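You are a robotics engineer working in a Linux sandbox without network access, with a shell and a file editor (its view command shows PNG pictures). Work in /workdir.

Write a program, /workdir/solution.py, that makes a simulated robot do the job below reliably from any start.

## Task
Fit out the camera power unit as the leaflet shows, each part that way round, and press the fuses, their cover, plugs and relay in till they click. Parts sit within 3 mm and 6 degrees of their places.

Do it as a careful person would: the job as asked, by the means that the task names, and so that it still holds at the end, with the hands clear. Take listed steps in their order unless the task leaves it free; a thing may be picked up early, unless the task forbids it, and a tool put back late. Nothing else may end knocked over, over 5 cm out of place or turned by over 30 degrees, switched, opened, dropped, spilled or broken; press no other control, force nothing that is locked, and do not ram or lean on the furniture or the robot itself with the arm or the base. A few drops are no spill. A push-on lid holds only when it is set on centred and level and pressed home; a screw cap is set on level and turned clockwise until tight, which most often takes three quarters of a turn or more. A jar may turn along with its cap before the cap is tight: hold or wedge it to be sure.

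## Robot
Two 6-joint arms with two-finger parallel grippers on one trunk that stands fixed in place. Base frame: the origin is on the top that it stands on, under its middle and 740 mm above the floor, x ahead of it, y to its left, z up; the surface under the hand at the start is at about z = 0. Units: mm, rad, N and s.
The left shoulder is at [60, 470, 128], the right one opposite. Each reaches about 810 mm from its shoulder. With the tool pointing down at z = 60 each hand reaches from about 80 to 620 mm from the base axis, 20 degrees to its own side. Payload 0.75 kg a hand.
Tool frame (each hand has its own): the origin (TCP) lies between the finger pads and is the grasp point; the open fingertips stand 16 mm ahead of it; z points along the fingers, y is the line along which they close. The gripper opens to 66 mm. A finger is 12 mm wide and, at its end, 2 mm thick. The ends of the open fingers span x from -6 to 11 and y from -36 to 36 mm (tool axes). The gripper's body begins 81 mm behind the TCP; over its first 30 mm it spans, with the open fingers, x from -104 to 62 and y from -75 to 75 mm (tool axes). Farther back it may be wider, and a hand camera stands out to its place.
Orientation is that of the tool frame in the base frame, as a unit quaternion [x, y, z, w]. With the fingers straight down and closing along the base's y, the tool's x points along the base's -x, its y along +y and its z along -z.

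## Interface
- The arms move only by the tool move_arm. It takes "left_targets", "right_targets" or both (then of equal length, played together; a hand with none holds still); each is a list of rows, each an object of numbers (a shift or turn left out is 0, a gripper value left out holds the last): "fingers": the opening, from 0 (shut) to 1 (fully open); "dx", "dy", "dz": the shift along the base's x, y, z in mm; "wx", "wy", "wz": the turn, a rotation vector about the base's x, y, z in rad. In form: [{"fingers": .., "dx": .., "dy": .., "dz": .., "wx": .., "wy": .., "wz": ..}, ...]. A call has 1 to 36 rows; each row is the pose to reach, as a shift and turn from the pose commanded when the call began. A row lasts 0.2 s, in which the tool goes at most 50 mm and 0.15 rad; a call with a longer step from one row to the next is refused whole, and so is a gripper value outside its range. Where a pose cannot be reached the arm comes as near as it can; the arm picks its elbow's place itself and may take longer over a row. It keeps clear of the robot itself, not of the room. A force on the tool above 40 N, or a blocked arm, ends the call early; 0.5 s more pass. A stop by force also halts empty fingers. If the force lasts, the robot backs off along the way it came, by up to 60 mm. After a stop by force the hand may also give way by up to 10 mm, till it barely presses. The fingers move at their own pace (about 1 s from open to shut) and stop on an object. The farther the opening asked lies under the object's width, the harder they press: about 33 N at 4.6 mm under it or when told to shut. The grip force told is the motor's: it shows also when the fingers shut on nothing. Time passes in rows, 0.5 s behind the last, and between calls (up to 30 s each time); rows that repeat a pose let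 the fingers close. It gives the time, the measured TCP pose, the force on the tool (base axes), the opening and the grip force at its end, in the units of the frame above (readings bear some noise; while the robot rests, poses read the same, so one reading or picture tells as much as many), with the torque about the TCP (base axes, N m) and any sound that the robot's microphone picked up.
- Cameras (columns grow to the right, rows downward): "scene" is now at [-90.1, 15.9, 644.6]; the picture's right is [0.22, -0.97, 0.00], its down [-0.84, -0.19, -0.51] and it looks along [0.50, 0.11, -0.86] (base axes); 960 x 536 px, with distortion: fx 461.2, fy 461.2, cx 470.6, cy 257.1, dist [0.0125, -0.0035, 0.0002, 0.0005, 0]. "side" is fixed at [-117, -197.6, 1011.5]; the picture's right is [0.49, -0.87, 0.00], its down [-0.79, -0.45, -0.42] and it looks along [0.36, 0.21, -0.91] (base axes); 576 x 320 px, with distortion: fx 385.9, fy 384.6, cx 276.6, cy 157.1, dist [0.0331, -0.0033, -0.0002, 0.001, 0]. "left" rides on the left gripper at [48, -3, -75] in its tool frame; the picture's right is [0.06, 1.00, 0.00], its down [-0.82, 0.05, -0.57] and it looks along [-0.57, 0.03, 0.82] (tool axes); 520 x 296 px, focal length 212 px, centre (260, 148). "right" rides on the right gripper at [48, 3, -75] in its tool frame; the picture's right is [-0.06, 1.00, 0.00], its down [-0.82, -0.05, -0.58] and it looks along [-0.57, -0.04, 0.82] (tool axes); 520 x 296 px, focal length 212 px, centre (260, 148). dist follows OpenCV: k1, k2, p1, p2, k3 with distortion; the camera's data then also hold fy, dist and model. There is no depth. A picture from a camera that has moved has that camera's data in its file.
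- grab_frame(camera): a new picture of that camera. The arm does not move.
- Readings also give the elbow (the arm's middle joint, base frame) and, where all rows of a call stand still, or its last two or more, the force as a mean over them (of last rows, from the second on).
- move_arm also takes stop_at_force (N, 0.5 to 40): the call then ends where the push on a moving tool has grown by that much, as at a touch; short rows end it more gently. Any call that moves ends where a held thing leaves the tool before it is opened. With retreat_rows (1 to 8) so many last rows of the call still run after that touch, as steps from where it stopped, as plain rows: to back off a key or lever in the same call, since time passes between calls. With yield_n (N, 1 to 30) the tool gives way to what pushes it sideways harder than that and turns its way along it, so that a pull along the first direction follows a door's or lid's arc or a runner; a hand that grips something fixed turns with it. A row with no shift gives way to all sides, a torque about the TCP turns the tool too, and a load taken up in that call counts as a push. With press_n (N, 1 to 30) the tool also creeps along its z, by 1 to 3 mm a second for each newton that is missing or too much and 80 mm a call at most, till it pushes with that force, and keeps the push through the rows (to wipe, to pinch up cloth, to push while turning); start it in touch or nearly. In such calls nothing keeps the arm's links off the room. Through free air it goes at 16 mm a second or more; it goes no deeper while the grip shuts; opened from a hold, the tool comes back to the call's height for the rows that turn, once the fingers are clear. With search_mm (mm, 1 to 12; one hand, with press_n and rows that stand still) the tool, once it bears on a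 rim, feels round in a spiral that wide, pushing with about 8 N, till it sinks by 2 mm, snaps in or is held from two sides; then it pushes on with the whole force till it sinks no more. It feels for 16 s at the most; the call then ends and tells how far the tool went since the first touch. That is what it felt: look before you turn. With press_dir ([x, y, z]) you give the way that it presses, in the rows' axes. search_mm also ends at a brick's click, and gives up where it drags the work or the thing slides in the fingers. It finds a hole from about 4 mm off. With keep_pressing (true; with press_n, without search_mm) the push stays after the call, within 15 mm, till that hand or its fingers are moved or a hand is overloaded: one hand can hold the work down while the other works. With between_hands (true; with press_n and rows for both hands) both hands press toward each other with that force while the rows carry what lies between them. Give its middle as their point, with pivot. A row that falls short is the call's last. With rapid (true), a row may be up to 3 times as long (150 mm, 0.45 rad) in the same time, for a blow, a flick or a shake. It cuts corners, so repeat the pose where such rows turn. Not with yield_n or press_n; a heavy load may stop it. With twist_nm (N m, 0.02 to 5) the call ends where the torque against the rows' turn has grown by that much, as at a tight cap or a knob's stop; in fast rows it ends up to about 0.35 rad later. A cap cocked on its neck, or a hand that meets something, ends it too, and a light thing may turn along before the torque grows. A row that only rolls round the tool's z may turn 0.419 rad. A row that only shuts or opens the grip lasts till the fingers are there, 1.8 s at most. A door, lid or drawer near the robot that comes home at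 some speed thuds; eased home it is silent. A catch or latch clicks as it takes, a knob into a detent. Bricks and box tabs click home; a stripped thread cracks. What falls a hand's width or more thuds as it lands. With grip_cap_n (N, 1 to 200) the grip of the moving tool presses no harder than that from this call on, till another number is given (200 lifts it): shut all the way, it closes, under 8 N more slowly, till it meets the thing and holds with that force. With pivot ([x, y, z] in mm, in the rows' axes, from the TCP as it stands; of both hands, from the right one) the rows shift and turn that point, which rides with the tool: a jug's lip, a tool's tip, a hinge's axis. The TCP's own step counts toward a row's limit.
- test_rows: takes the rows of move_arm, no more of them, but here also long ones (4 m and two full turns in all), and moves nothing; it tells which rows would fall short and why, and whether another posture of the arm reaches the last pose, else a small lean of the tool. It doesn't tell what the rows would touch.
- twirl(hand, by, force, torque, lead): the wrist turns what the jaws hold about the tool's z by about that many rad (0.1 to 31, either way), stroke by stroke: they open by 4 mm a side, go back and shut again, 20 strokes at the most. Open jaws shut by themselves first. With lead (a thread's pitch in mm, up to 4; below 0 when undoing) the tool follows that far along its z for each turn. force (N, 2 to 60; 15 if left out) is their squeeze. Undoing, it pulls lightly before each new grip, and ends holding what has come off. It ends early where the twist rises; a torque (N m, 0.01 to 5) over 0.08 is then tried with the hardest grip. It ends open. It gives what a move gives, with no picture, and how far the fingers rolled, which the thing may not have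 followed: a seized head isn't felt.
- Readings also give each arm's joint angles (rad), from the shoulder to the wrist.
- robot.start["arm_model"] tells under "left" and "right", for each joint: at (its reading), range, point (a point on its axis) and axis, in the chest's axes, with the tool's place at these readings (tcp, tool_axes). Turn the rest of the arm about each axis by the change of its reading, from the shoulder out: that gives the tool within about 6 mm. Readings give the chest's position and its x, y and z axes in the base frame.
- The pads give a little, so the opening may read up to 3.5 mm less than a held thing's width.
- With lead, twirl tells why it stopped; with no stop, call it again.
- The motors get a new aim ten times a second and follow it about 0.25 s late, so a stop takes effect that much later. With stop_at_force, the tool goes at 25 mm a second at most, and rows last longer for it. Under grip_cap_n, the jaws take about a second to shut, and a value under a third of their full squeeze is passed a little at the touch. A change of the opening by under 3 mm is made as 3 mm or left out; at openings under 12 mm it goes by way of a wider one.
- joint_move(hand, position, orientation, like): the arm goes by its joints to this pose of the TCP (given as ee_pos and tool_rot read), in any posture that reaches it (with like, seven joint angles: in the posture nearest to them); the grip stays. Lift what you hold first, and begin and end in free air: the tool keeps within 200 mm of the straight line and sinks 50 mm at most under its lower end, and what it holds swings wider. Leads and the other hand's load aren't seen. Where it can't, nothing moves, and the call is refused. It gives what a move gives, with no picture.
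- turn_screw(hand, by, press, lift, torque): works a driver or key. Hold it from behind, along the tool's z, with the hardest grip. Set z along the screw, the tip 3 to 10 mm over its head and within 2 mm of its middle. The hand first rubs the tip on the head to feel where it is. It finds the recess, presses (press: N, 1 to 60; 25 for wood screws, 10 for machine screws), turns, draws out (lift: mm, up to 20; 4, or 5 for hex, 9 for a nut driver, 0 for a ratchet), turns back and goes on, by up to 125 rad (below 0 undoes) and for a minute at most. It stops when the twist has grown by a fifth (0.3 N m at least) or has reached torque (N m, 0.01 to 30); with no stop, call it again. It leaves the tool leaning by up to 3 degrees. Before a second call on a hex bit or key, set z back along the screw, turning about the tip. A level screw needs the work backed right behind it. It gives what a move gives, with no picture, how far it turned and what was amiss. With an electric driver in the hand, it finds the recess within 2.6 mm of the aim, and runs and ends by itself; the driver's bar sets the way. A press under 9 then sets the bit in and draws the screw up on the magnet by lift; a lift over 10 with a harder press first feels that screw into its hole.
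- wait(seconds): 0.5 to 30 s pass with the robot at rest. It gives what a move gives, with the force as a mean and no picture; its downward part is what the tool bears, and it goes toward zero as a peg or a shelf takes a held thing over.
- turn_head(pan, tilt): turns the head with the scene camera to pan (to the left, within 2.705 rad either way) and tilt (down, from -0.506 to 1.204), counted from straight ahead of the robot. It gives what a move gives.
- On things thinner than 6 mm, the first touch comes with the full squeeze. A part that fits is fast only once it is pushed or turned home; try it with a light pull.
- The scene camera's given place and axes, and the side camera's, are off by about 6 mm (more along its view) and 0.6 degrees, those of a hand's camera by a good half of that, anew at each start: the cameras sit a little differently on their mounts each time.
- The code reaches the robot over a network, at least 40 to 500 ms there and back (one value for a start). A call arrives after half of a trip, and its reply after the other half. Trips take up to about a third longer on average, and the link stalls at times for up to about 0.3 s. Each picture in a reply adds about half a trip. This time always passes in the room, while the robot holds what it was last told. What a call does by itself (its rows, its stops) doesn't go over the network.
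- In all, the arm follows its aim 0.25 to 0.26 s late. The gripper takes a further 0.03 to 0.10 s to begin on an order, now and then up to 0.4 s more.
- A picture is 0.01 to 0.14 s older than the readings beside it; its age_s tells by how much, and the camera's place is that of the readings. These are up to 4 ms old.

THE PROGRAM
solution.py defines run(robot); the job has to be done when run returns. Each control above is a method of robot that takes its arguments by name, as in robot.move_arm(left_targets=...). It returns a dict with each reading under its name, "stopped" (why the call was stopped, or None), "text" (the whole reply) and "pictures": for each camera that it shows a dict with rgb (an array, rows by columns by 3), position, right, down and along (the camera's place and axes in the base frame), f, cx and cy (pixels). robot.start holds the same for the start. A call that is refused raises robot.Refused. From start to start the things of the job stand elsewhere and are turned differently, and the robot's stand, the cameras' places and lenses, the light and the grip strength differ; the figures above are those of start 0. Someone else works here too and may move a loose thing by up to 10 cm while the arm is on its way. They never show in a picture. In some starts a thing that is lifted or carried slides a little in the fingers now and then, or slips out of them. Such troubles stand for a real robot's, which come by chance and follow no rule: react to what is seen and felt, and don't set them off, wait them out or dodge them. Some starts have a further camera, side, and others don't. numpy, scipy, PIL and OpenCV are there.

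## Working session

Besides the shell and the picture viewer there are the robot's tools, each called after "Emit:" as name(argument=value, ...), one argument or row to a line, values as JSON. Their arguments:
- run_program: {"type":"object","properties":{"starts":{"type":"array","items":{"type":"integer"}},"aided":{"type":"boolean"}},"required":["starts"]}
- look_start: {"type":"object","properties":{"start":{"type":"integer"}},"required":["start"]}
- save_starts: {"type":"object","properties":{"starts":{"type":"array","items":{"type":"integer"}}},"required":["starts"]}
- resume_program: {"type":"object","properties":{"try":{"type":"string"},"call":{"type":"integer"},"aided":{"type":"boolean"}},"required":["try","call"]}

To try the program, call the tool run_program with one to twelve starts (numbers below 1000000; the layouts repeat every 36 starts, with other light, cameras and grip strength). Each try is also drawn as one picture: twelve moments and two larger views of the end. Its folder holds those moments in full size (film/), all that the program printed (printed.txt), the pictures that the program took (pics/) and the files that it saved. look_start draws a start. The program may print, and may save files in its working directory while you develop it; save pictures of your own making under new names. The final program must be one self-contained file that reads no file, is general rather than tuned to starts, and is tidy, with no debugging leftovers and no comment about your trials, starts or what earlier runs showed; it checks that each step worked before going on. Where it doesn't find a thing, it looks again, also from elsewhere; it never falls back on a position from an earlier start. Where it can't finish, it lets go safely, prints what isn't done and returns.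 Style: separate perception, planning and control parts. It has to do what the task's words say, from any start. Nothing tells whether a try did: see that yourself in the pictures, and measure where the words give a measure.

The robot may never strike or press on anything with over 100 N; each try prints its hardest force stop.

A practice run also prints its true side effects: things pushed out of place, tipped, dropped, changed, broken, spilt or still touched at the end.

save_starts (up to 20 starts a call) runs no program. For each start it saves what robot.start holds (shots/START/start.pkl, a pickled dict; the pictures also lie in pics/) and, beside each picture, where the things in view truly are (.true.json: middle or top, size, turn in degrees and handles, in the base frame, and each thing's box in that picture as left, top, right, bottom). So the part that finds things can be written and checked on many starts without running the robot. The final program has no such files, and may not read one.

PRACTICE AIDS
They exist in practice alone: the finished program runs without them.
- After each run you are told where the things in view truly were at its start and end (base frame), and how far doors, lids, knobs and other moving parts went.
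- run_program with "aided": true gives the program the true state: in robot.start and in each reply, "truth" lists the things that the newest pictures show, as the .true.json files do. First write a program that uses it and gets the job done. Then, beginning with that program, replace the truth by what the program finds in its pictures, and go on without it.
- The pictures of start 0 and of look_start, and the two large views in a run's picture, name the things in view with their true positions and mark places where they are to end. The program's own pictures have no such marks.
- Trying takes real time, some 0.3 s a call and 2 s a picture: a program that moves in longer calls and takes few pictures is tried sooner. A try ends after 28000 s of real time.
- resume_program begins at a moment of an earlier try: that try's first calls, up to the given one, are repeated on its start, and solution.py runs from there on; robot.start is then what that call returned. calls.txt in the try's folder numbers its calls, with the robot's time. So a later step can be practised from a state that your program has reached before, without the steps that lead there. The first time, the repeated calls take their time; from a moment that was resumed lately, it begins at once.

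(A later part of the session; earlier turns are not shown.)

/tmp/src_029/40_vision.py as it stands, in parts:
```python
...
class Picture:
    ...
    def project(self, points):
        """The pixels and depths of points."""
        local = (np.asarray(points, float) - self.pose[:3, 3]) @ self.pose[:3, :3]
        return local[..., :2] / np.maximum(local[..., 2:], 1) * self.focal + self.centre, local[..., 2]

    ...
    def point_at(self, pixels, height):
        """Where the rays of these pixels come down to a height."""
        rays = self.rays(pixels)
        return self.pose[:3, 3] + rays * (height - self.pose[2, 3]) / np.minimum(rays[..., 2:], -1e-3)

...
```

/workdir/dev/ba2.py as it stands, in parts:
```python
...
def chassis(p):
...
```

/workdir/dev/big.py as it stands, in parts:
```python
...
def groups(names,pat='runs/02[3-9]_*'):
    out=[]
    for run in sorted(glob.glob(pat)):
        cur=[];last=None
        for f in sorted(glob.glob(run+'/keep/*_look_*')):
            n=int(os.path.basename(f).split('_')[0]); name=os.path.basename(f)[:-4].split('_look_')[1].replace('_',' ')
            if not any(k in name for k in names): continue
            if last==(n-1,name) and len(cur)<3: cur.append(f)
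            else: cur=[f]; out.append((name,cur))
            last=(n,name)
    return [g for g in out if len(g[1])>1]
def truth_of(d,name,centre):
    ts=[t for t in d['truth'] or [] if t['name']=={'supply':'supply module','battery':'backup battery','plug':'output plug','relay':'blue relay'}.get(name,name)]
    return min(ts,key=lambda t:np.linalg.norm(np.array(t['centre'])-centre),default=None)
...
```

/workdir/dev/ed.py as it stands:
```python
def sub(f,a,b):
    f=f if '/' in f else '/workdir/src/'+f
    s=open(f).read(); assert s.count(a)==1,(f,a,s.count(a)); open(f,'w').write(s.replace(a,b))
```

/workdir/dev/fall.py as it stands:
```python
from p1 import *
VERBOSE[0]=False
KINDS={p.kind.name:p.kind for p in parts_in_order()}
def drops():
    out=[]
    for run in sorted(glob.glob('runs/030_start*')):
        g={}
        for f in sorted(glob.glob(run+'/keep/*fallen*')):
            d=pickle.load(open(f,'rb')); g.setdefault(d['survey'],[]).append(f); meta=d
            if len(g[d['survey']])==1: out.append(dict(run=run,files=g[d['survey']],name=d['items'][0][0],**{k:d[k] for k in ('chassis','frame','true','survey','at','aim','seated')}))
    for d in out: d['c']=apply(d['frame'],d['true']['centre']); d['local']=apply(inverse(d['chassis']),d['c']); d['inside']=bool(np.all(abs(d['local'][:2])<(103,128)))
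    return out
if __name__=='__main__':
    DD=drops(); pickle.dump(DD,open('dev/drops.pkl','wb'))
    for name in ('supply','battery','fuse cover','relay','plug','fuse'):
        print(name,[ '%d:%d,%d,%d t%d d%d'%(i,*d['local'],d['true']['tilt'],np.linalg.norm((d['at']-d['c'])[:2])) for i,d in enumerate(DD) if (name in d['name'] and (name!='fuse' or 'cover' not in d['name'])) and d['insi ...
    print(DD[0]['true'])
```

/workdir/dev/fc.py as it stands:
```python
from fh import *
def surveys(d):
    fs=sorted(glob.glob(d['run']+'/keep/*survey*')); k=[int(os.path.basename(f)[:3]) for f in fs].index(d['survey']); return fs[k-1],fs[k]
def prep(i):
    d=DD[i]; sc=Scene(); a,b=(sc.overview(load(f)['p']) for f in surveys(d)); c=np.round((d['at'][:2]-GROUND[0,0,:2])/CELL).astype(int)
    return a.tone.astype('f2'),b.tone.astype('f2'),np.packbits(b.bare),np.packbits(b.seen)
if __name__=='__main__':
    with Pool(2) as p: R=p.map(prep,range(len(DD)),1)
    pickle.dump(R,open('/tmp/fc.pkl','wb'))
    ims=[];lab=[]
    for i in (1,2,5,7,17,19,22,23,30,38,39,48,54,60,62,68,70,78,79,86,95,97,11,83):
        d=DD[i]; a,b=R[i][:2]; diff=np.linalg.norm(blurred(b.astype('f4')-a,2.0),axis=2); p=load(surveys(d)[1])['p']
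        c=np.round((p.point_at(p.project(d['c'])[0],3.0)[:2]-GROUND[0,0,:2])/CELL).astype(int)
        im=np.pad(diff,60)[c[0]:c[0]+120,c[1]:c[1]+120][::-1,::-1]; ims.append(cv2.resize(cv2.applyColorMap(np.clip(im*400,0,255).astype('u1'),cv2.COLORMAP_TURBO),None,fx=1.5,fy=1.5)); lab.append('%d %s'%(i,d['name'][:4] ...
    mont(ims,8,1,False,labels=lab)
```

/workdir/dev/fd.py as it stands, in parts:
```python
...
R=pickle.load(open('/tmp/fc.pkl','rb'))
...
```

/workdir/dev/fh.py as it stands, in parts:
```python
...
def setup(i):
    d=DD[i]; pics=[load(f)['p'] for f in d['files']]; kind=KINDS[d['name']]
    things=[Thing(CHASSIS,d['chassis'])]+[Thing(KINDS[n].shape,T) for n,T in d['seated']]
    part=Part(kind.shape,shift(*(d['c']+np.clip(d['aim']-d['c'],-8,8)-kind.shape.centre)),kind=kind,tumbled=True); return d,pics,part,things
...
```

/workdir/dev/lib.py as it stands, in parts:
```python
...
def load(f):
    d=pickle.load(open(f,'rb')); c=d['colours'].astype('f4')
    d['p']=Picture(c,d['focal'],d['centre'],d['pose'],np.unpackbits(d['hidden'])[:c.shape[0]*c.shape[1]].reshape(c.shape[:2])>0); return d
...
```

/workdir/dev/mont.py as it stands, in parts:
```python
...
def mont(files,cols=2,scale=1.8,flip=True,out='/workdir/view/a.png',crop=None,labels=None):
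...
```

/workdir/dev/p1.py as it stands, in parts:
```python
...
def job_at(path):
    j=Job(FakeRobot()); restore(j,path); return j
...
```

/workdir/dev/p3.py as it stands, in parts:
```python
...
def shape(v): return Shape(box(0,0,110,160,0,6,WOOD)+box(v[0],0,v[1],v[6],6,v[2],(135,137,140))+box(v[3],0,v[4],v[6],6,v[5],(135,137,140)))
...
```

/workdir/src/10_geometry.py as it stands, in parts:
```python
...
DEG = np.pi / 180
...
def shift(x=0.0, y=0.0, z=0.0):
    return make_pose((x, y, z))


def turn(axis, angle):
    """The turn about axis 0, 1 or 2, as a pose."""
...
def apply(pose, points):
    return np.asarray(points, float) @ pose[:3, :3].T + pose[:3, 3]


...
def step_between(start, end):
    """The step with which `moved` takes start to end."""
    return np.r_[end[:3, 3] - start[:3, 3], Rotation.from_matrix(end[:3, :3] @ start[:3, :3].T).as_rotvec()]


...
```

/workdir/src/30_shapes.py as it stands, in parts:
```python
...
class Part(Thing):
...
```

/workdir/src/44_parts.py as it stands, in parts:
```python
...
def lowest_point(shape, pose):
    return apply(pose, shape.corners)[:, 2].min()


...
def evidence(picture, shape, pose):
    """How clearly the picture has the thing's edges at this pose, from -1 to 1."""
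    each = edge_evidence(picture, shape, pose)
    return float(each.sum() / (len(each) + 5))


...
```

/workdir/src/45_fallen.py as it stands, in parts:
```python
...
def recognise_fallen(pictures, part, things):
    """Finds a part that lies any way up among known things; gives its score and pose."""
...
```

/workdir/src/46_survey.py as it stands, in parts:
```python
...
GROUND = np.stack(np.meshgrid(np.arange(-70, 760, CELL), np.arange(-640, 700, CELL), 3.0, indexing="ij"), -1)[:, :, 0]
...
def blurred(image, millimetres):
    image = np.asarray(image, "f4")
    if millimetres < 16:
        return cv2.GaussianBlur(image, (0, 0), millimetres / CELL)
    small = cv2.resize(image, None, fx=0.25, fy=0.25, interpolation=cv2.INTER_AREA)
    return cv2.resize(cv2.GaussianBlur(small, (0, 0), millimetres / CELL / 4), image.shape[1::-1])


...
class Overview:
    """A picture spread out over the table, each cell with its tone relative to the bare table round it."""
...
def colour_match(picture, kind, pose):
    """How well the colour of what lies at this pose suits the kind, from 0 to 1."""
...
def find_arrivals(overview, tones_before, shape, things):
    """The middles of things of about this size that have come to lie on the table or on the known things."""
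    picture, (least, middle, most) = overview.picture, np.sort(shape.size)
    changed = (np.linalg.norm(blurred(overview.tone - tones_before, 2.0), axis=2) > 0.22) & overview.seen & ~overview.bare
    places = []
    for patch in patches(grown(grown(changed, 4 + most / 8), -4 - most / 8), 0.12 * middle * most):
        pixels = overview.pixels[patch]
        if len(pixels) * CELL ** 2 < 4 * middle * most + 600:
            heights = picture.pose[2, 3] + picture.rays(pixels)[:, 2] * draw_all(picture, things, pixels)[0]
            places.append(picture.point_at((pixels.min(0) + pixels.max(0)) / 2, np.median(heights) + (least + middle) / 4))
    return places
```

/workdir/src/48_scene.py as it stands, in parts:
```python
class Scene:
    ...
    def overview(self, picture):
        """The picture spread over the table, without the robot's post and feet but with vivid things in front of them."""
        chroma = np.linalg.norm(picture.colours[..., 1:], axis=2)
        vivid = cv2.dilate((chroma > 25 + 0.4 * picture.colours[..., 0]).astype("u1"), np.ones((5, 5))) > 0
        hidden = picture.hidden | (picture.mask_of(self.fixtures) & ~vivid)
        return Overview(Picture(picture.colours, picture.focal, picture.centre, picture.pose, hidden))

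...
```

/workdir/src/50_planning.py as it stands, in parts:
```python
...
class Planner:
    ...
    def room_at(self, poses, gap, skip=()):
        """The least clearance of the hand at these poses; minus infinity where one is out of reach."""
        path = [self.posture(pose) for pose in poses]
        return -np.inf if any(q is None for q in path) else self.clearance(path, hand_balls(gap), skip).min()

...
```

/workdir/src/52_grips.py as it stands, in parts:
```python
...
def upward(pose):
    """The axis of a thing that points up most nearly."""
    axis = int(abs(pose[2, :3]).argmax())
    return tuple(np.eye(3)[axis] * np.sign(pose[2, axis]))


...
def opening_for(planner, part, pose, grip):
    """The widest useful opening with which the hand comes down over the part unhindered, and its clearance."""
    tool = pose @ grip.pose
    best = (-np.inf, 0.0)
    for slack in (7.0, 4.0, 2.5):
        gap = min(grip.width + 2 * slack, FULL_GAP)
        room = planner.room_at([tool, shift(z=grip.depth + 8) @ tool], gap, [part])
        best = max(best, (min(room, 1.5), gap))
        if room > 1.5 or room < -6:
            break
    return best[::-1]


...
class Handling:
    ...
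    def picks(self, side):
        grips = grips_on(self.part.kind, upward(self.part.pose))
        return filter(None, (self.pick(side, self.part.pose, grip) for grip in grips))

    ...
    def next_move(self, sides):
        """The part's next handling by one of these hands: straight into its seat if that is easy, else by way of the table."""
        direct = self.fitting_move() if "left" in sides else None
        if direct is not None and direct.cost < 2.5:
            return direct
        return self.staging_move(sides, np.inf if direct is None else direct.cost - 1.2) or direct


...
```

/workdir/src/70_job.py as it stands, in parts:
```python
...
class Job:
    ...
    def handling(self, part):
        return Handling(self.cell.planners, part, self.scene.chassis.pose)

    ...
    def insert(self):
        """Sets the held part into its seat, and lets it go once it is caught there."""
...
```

```bash
cd /workdir && export OMP_NUM_THREADS=1 OPENBLAS_NUM_THREADS=1; python3 - <<'E'
import sys; sys.path.insert(0,'dev')
from ed import sub
sub('46_survey.py','''    changed = (np.linalg.norm(blurred(overview.tone - tones_before, 2.0), axis=2) > 0.22) & overview.seen & ~overview.bare
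''','''    after, before = (np.linalg.norm(blurred(tone, 2.0), axis=2) for tone in (overview.tone, tones_before))
    changed = (np.linalg.norm(blurred(overview.tone - tones_before, 2.0), axis=2) > 0.22) & (after > 0.1 + 0.2 * before) & overview.seen
''')
sub('46_survey.py','''            places.append(picture.point_at((pixels.min(0) + pixels.max(0)) / 2, np.median(heights) + (least + middle) / 4))
''','''            height = max(np.median(heights) + (least + middle) / 4, np.percentile(heights, 80) + least / 4)
            places.append(picture.point_at((pixels.min(0) + pixels.max(0)) / 2, height))
''')
E
python3 dev/fd.py x; python3 - <<'E'
import pickle
DD=pickle.load(open('/workdir/dev/drops.pkl','rb'))
for i in (32,55): print(DD[i]['c'],DD[i]['at'],DD[i]['local'],DD[i]['run'])
E
```

```text
median [0.39 0.42 0.92] counts [ 0  8 45 25  6  1  0  0  0  0  1]
32 plug [-219.  154.   11.] | 55 plug [-17.  90.   6.] | 40 plug [ 12.   3. -14.] | 75 plug [-13.   2.   1.] | 65 plug [ 2. 12. -2.] | 3 red  [ 5. 10.  4.] | 69 plug [ 0. -2. 11.] far [118. 118. 122. 126. 171.]
median [  2.24   0.38 -10.18] counts [0 2 9 2]
51 fuse [ 21. -21.   2.] | 73 batt [ -1.  24. -11.] | 21 fuse [ 10.   7. -19.] | 61 fuse [ 11.   0. -16.] | 43 batt [  2.   2. -16.] | 93 fuse [  4.  -3. -13.] | 4 fuse [  1.  -9. -10.] far [ 45.  64.  69. 106. 145.]
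[444.36638573 -13.94791431   6.31131448] [233.34591902 176.86074308  77.60348165] [ 136. -114.    6.] runs/030_start18
[343.78146429 -23.20341097   7.61464984] [313.20568938  36.49412266  56.16972682] [  34. -173.    8.] runs/030_start21
```

```bash
cd /workdir && export OMP_NUM_THREADS=1 OPENBLAS_NUM_THREADS=1; cat > dev/fe.py <<'E'
from fd import *
ims=[]
for i in (32,55,5,19,83,60):
    d,pics,part,things=setup(i); a,b,bare,seen=R[i]; o=Overview.__new__(Overview); o.picture=load(surveys(d)[1])['p']; o.pixels=o.picture.project(GROUND)[0]; o.tone=b.astype('f4')
    o.bare,o.seen=(np.unpackbits(m)[:GROUND[...,0].size].reshape(GROUND.shape[:2])>0 for m in (bare,seen))
    pl=find_arrivals(o,a.astype('f4'),part.shape,things); print(i,d['c'].round(),[p.round() for p in pl])
    if i in (32,55):
      for f in surveys(d):
        im=rgb(load(f)['p']).copy()
        for p in pl: cv2.circle(im,tuple(o.picture.project(p)[0].astype(int)),14,(255,0,255),1)
        ims.append(im[40:440,100:820])
mont(ims,2,1,False)
E
python3 dev/fe.py x | sed 's/array//g'
```

```text
32 [444. -14.   6.] [([226., 140.,  17.])]
55 [344. -23.   8.] [([534., 688.,   7.]), ([327.,  67.,  13.])]
5 [219. 179.  22.] [([222., 180.,  18.]), ([508., 682.,   7.]), ([ 57., 675.,   7.])]
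19 [224. 125.  12.] [([223., 124.,  16.]), ([553., 690.,   6.]), ([516., 679.,   6.])]
83 [324.   2.  30.] [([327.,   2.,  21.]), ([523., 681.,  16.])]
60 [330.  88.  14.] [([333.,  87.,  17.])]
```

View /workdir/view/a.png

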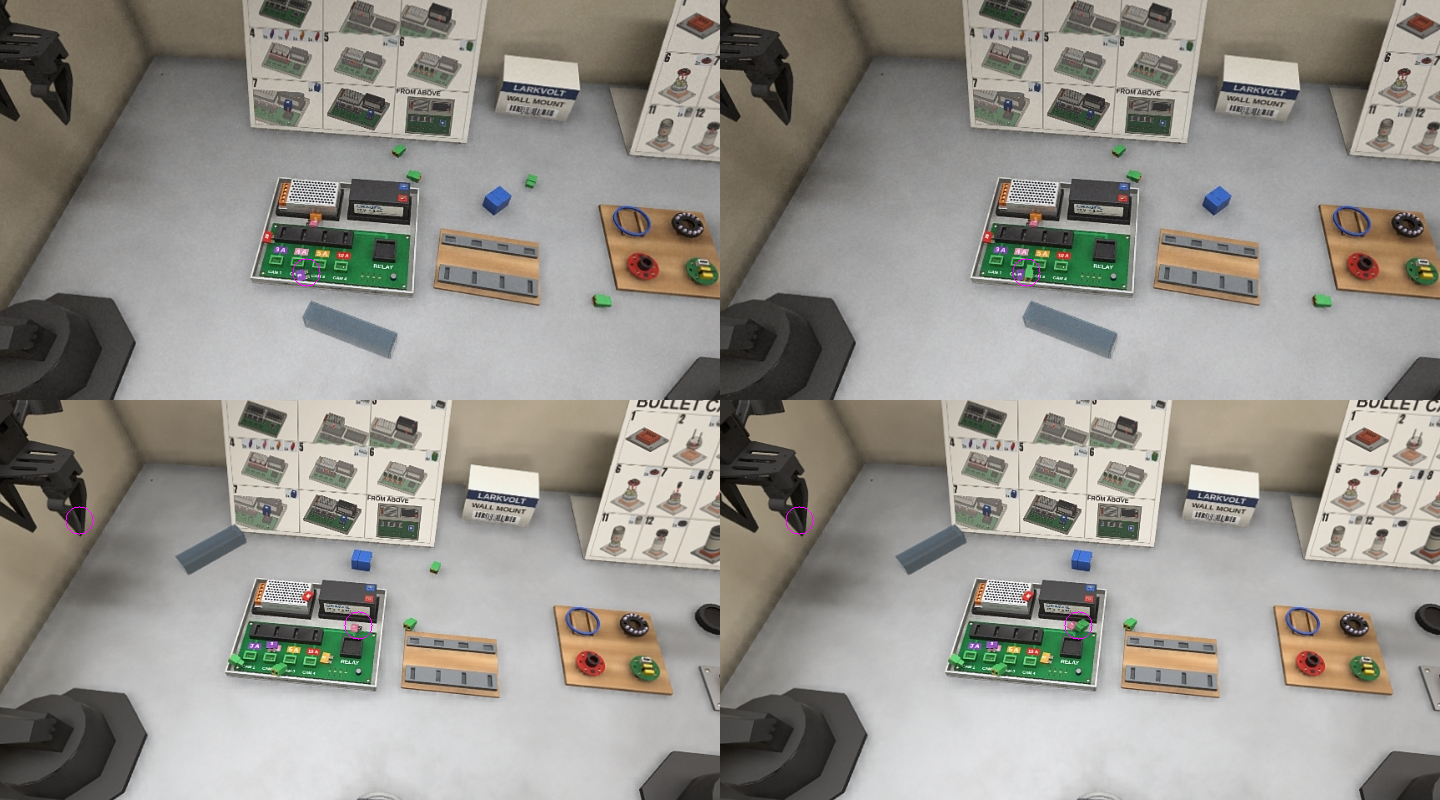

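```bash
cd /workdir && export OMP_NUM_THREADS=1 OPENBLAS_NUM_THREADS=1; cat dev/big.py | head -30; cat > dev/fg.py <<'E'
from fall import *
from multiprocessing import Pool
for a in sys.argv[2:]:
    k,v=a.split('='); P[k]=eval(v)
def looks(pattern):
    out=[]
    for run in sorted(glob.glob(pattern)):
        last=-9
        for f in sorted(glob.glob(run+'/keep/*_look_*')):
            n=int(os.path.basename(f)[:3])
            if n!=last+1: out.append([])
            out[-1].append(f); last=n
    return out
NAMES={'supply':'supply module','battery':'backup battery','plug':'output plug','relay':'blue relay'}
def one(fs):
    ds=[load(f) for f in fs]; name,T=ds[0]['items'][0]; kind=KINDS[name]; c=apply(T,kind.shape.centre)
    ts=[t for d in ds for t in d['truth'] or [] if t['name']==NAMES.get(name,name)]
    if not ts or min(np.linalg.norm(t['centre']-c) for t in ts)>9 or lowest_point(kind.shape,T)>3: return None
    rng=np.random.default_rng(len(fs[0])); part=Part(kind.shape,shift(*(c+rng.normal(0,2.5,3)-kind.shape.centre)),kind=kind)
    s,pose=recognise_fallen([d['p'] for d in ds],part,[])[:2]
    ang=min(np.linalg.norm(step_between(T@turn(2,2*np.pi*w/kind.ways_round),pose)[3:]) for w in range(kind.ways_round))/DEG
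    return fs[0][5:].replace('/keep','').replace('_look','')[:-4],name,s,np.linalg.norm(apply(pose,kind.shape.centre)-c),ang,len(fs)
if __name__=='__main__':
    L=[fs for fs in looks('runs/029_*') if any(w in fs[0] for w in sys.argv[1].split(','))]
    with Pool(2) as p: R=[r for r in p.map(one,L,1) if r]
    for name in sorted({r[1].replace('fuse cover','cover').split()[-1] for r in R}):
        q=[r for r in R if r[1].replace('fuse cover','cover').endswith(name)]; print(name,len(q),'score',np.percentile([r[2] for r in q],[0,10,50]),'err',np.percentile([r[3] for r in q],[50,90]),np.percentile([r[4] for r in q],[50,90]))
        print('   ',' | '.join('%s s%.2f e%.1f a%d n%d'%(r[0][9:20],*r[2:]) for r in q if r[3]>1.6 or r[4]>8)[:900])
E
time python3 dev/fg.py look
```

```text
from lib import *
VERBOSE[0]=False
import re
def groups(names,pat='runs/02[3-9]_*'):
    out=[]
    for run in sorted(glob.glob(pat)):
        cur=[];last=None
        for f in sorted(glob.glob(run+'/keep/*_look_*')):
            n=int(os.path.basename(f).split('_')[0]); name=os.path.basename(f)[:-4].split('_look_')[1].replace('_',' ')
            if not any(k in name for k in names): continue
            if last==(n-1,name) and len(cur)<3: cur.append(f)
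            else: cur=[f]; out.append((name,cur))
            last=(n,name)
    return [g for g in out if len(g[1])>1]
def truth_of(d,name,centre):
    ts=[t for t in d['truth'] or [] if t['name']=={'supply':'supply module','battery':'backup battery','plug':'output plug','relay':'blue relay'}.get(name,name)]
    return min(ts,key=lambda t:np.linalg.norm(np.array(t['centre'])-centre),default=None)
if __name__=='__main__':
    G=groups(sys.argv[1:] or ['supply','battery','cover']); print(len(G)); rng=np.random.default_rng(0); rows=[]
    for name,fs in G:
        ds=[load(f) for f in fs[:2]]; part=next(p for p in parts_in_order() if p.kind.name==name); T=ds[0]['items'][0][1]; c=apply(T,part.shape.centre)
        t=truth_of(ds[0],name,c)
        if t is None or t['tilt']>3 or np.linalg.norm(np.array(t['centre'])-c)>25 or t['foot_top_z'][0]>2: continue
        for rep in range(2):
            part.pose=shift(*rng.normal(0,3,2),-lowest_point(part.shape,T))@T; t0=time.time()
            s,lead,fit=recognise([d['p'] for d in ds],part); rows.append((name,fs[0].split("/")[1]+":"+fs[0].split('/')[-1][:3],s,lead,fit.share,time.time()-t0,(heading(fit.pose[:3,0])*57.3-t['yaw']+90)%180-90,np.linalg.norm(apply(fit.pose,part.shape.centre)-c)))
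    for name in sorted({r[0] for r in rows}):
        a=np.array([r[2:] for r in rows if r[0]==name]); print(name,len(a),'score',np.percentile(a[:,0],[0,10,50]),'lead',np.percentile(a[:,1],[0,10,50]),'share',np.percentile(a[:,2],[0,10,50]),'t %.1f'%a[:,3].mean(),'yaw',abs(a[:,4]).max().round(1))
        print('   ',[(r[1],round(float(r[2]),2),round(r[4],2),round(float(r[7]),1)) for r in sorted((r for r in rows if r[0]==name),key=lambda r:r[2])[:5]])
battery 11 score [0.83 0.87 0.97] err [0.16 0.49] [  0.41 179.8 ]
    15/016_batt s0.97 e0.2 a179 n2 | 7/012_batte s1.04 e0.5 a179 n2
cover 7 score [0.35 0.42 0.56] err [0.42 4.11] [  1.75 179.49]
    2/114_fuse_ s0.35 e0.3 a178 n2 | 6/126_fuse_ s0.46 e5.9 a179 n2 | 7/099_fuse_ s0.50 e2.9 a1 n2 | 9/091_fuse_ s0.60 e0.8 a179 n2
fuse 61 score [0.96 1.05 1.2 ] err [0.24 0.68] [1.7  4.51]
    2/026_purpl s0.99 e1.6 a6 n4 | 2/063_orang s1.39 e1.2 a12 n2 | 5/067_red_f s1.05 e2.0 a2 n5
plug 40 score [1.24 1.37 1.44] err [0.13 0.32] [0.71 1.81]
    
relay 8 score [1.39 1.47 1.52] err [0.12 0.81] [0.22 1.49]
    2/175_relay s1.39 e1.8 a2 n5
supply 13 score [0.54 0.6  0.91] err [0.12 0.48] [0.21 1.37]
    9/003_suppl s0.54 e3.5 a2 n2
real	2m39.660s
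user	5m14.480s
sys	0m0.397s
```

```bash
cd /workdir && export OMP_NUM_THREADS=1 OPENBLAS_NUM_THREADS=1; python3 - <<'E'
import sys; sys.path.insert(0,'dev')
from ed import sub
sub('52_grips.py','''    tool = pose @ grip.pose
    best = (-np.inf, 0.0)
''','''    tool, away = pose @ grip.pose, pose[:3, :3] @ upward(pose)
    best = (-np.inf, 0.0)
''')
sub('52_grips.py','planner.room_at([tool, shift(z=grip.depth + 8) @ tool], gap, [part])','planner.room_at([tool, shift(*(grip.depth + 8) * away) @ tool], gap, [part])')
E
cat > dev/ff.py <<'E'
from fh import *
R=pickle.load(open('dev/fh.pkl','rb'))
def go(i):
    d,pics,part,things=setup(i); pose=R[i][2]
    st=sorted(glob.glob(d['run']+'/keep/state_*'),key=lambda s:int(s.split('_')[-1][:-4])); j=job_at(st[-1]); sc=j.scene; sc.chassis.pose=d['chassis']; sc.clutter=[]
    for p in sc.parts: p.pose=None; p.seated=False; p.doubt=0
    for p,(n,T) in zip(sc.parts,d['seated']): p.pose=T; p.seated=True
    part=next(p for p in sc.parts if p.kind.name==d['name'] and not p.seated); part.pose=pose; t=time.time()
    h=j.handling(part); picks=list(h.picks('left')); m=h.next_move(['left','right'])
    room=m and opening_for(j.cell.planners[m.side],part,pose,m.grip)[1]
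    return i,len(picks),m and (m.side[0],m.cost,m.grip.width,m.grip.depth,m.gap,room,m.place is not None),time.time()-t,min(evidence(p,part.kind.fine,pose) for p in pics),np.mean([colour_match(p,part.kind,pose) for p in pics])
if __name__=='__main__':
    ids=[int(x) for x in sys.argv[1].split(',')] if sys.argv[1][0].isdigit() else [i for i,d in enumerate(DD) if d['inside'] or d['name']=='fuse cover']
    with Pool(2) as p: Q=p.map(go,ids,1)
    print('none',[(r[0],DD[r[0]]['name'][:4],r[1]) for r in Q if r[2] is None],'of',len(Q),'time max %.0f'%max(r[3] for r in Q))
    print(' | '.join('%d %s %s c%.0f w%.0f d%.1f g%.0f r%.1f %d'%(r[0],DD[r[0]]['name'][:4],*r[2]) for r in Q if r[2] and (r[2][5]<1.2 or r[2][1]>9)))
    print('ev',np.sort([r[4] for r in Q])[:12].round(2),'tint',np.sort([r[5] for r in Q])[:8].round(2))
E
time python3 dev/ff.py x
```

```text
none [(29, 'oran', 0), (69, 'plug', 0), (83, 'fuse', 0)] of 79 time max 3
6 plug l c5 w16 d10.5 g30 r-1.0 0 | 14 purp l c9 w5 d4.5 g19 r-0.6 0 | 17 purp l c8 w19 d4.7 g27 r-1.6 1 | 22 plug r c11 w23 d6.8 g28 r-0.4 1 | 27 purp l c8 w19 d4.7 g33 r-1.5 1 | 28 pink l c10 w19 d4.7 g24 r1.5 1 | 31 fuse l c12 w28 d25.0 g42 r1.5 1 | 34 plug l c5 w16 d10.5 g30 r-0.9 1 | 38 plug l c10 w12 d10.5 g20 r-1.9 0 | 39 plug l c7 w16 d10.5 g20 r-0.6 1 | 47 purp l c5 w19 d4.7 g33 r-0.5 1 | 48 pink l c12 w19 d4.7 g24 r0.4 1 | 57 purp l c6 w19 d4.7 g33 r-1.3 0 | 59 oran l c7 w19 d4.7 g27 r-0.4 1 | 61 fuse r c11 w28 d25.0 g42 r1.5 1 | 62 plug l c8 w16 d10.5 g20 r-1.7 0 | 68 plug l c15 w12 d6.8 g17 r-2.2 1 | 70 plug l c5 w16 d10.5 g30 r-1.0 1 | 77 plug l c6 w12 d10.5 g20 r-0.8 0 | 80 pink l c8 w5 d7.0 g19 r-1.0 0 | 81 oran l c6 w19 d3.1 g27 r0.8 0 | 89 purp l c12 w5 d7.0 g10 r-1.3 1 | 90 pink l c8 w19 d4.7 g33 r-1.5 0
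ev [0.07 0.21 0.28 0.33 0.34 0.36 0.37 0.37 0.39 0.39 0.4  0.4 ] tint [0.33 0.38 0.54 0.54 0.56 0.6  0.61 0.64]
real	0m27.194s
user	0m52.466s
sys	0m0.464s
```

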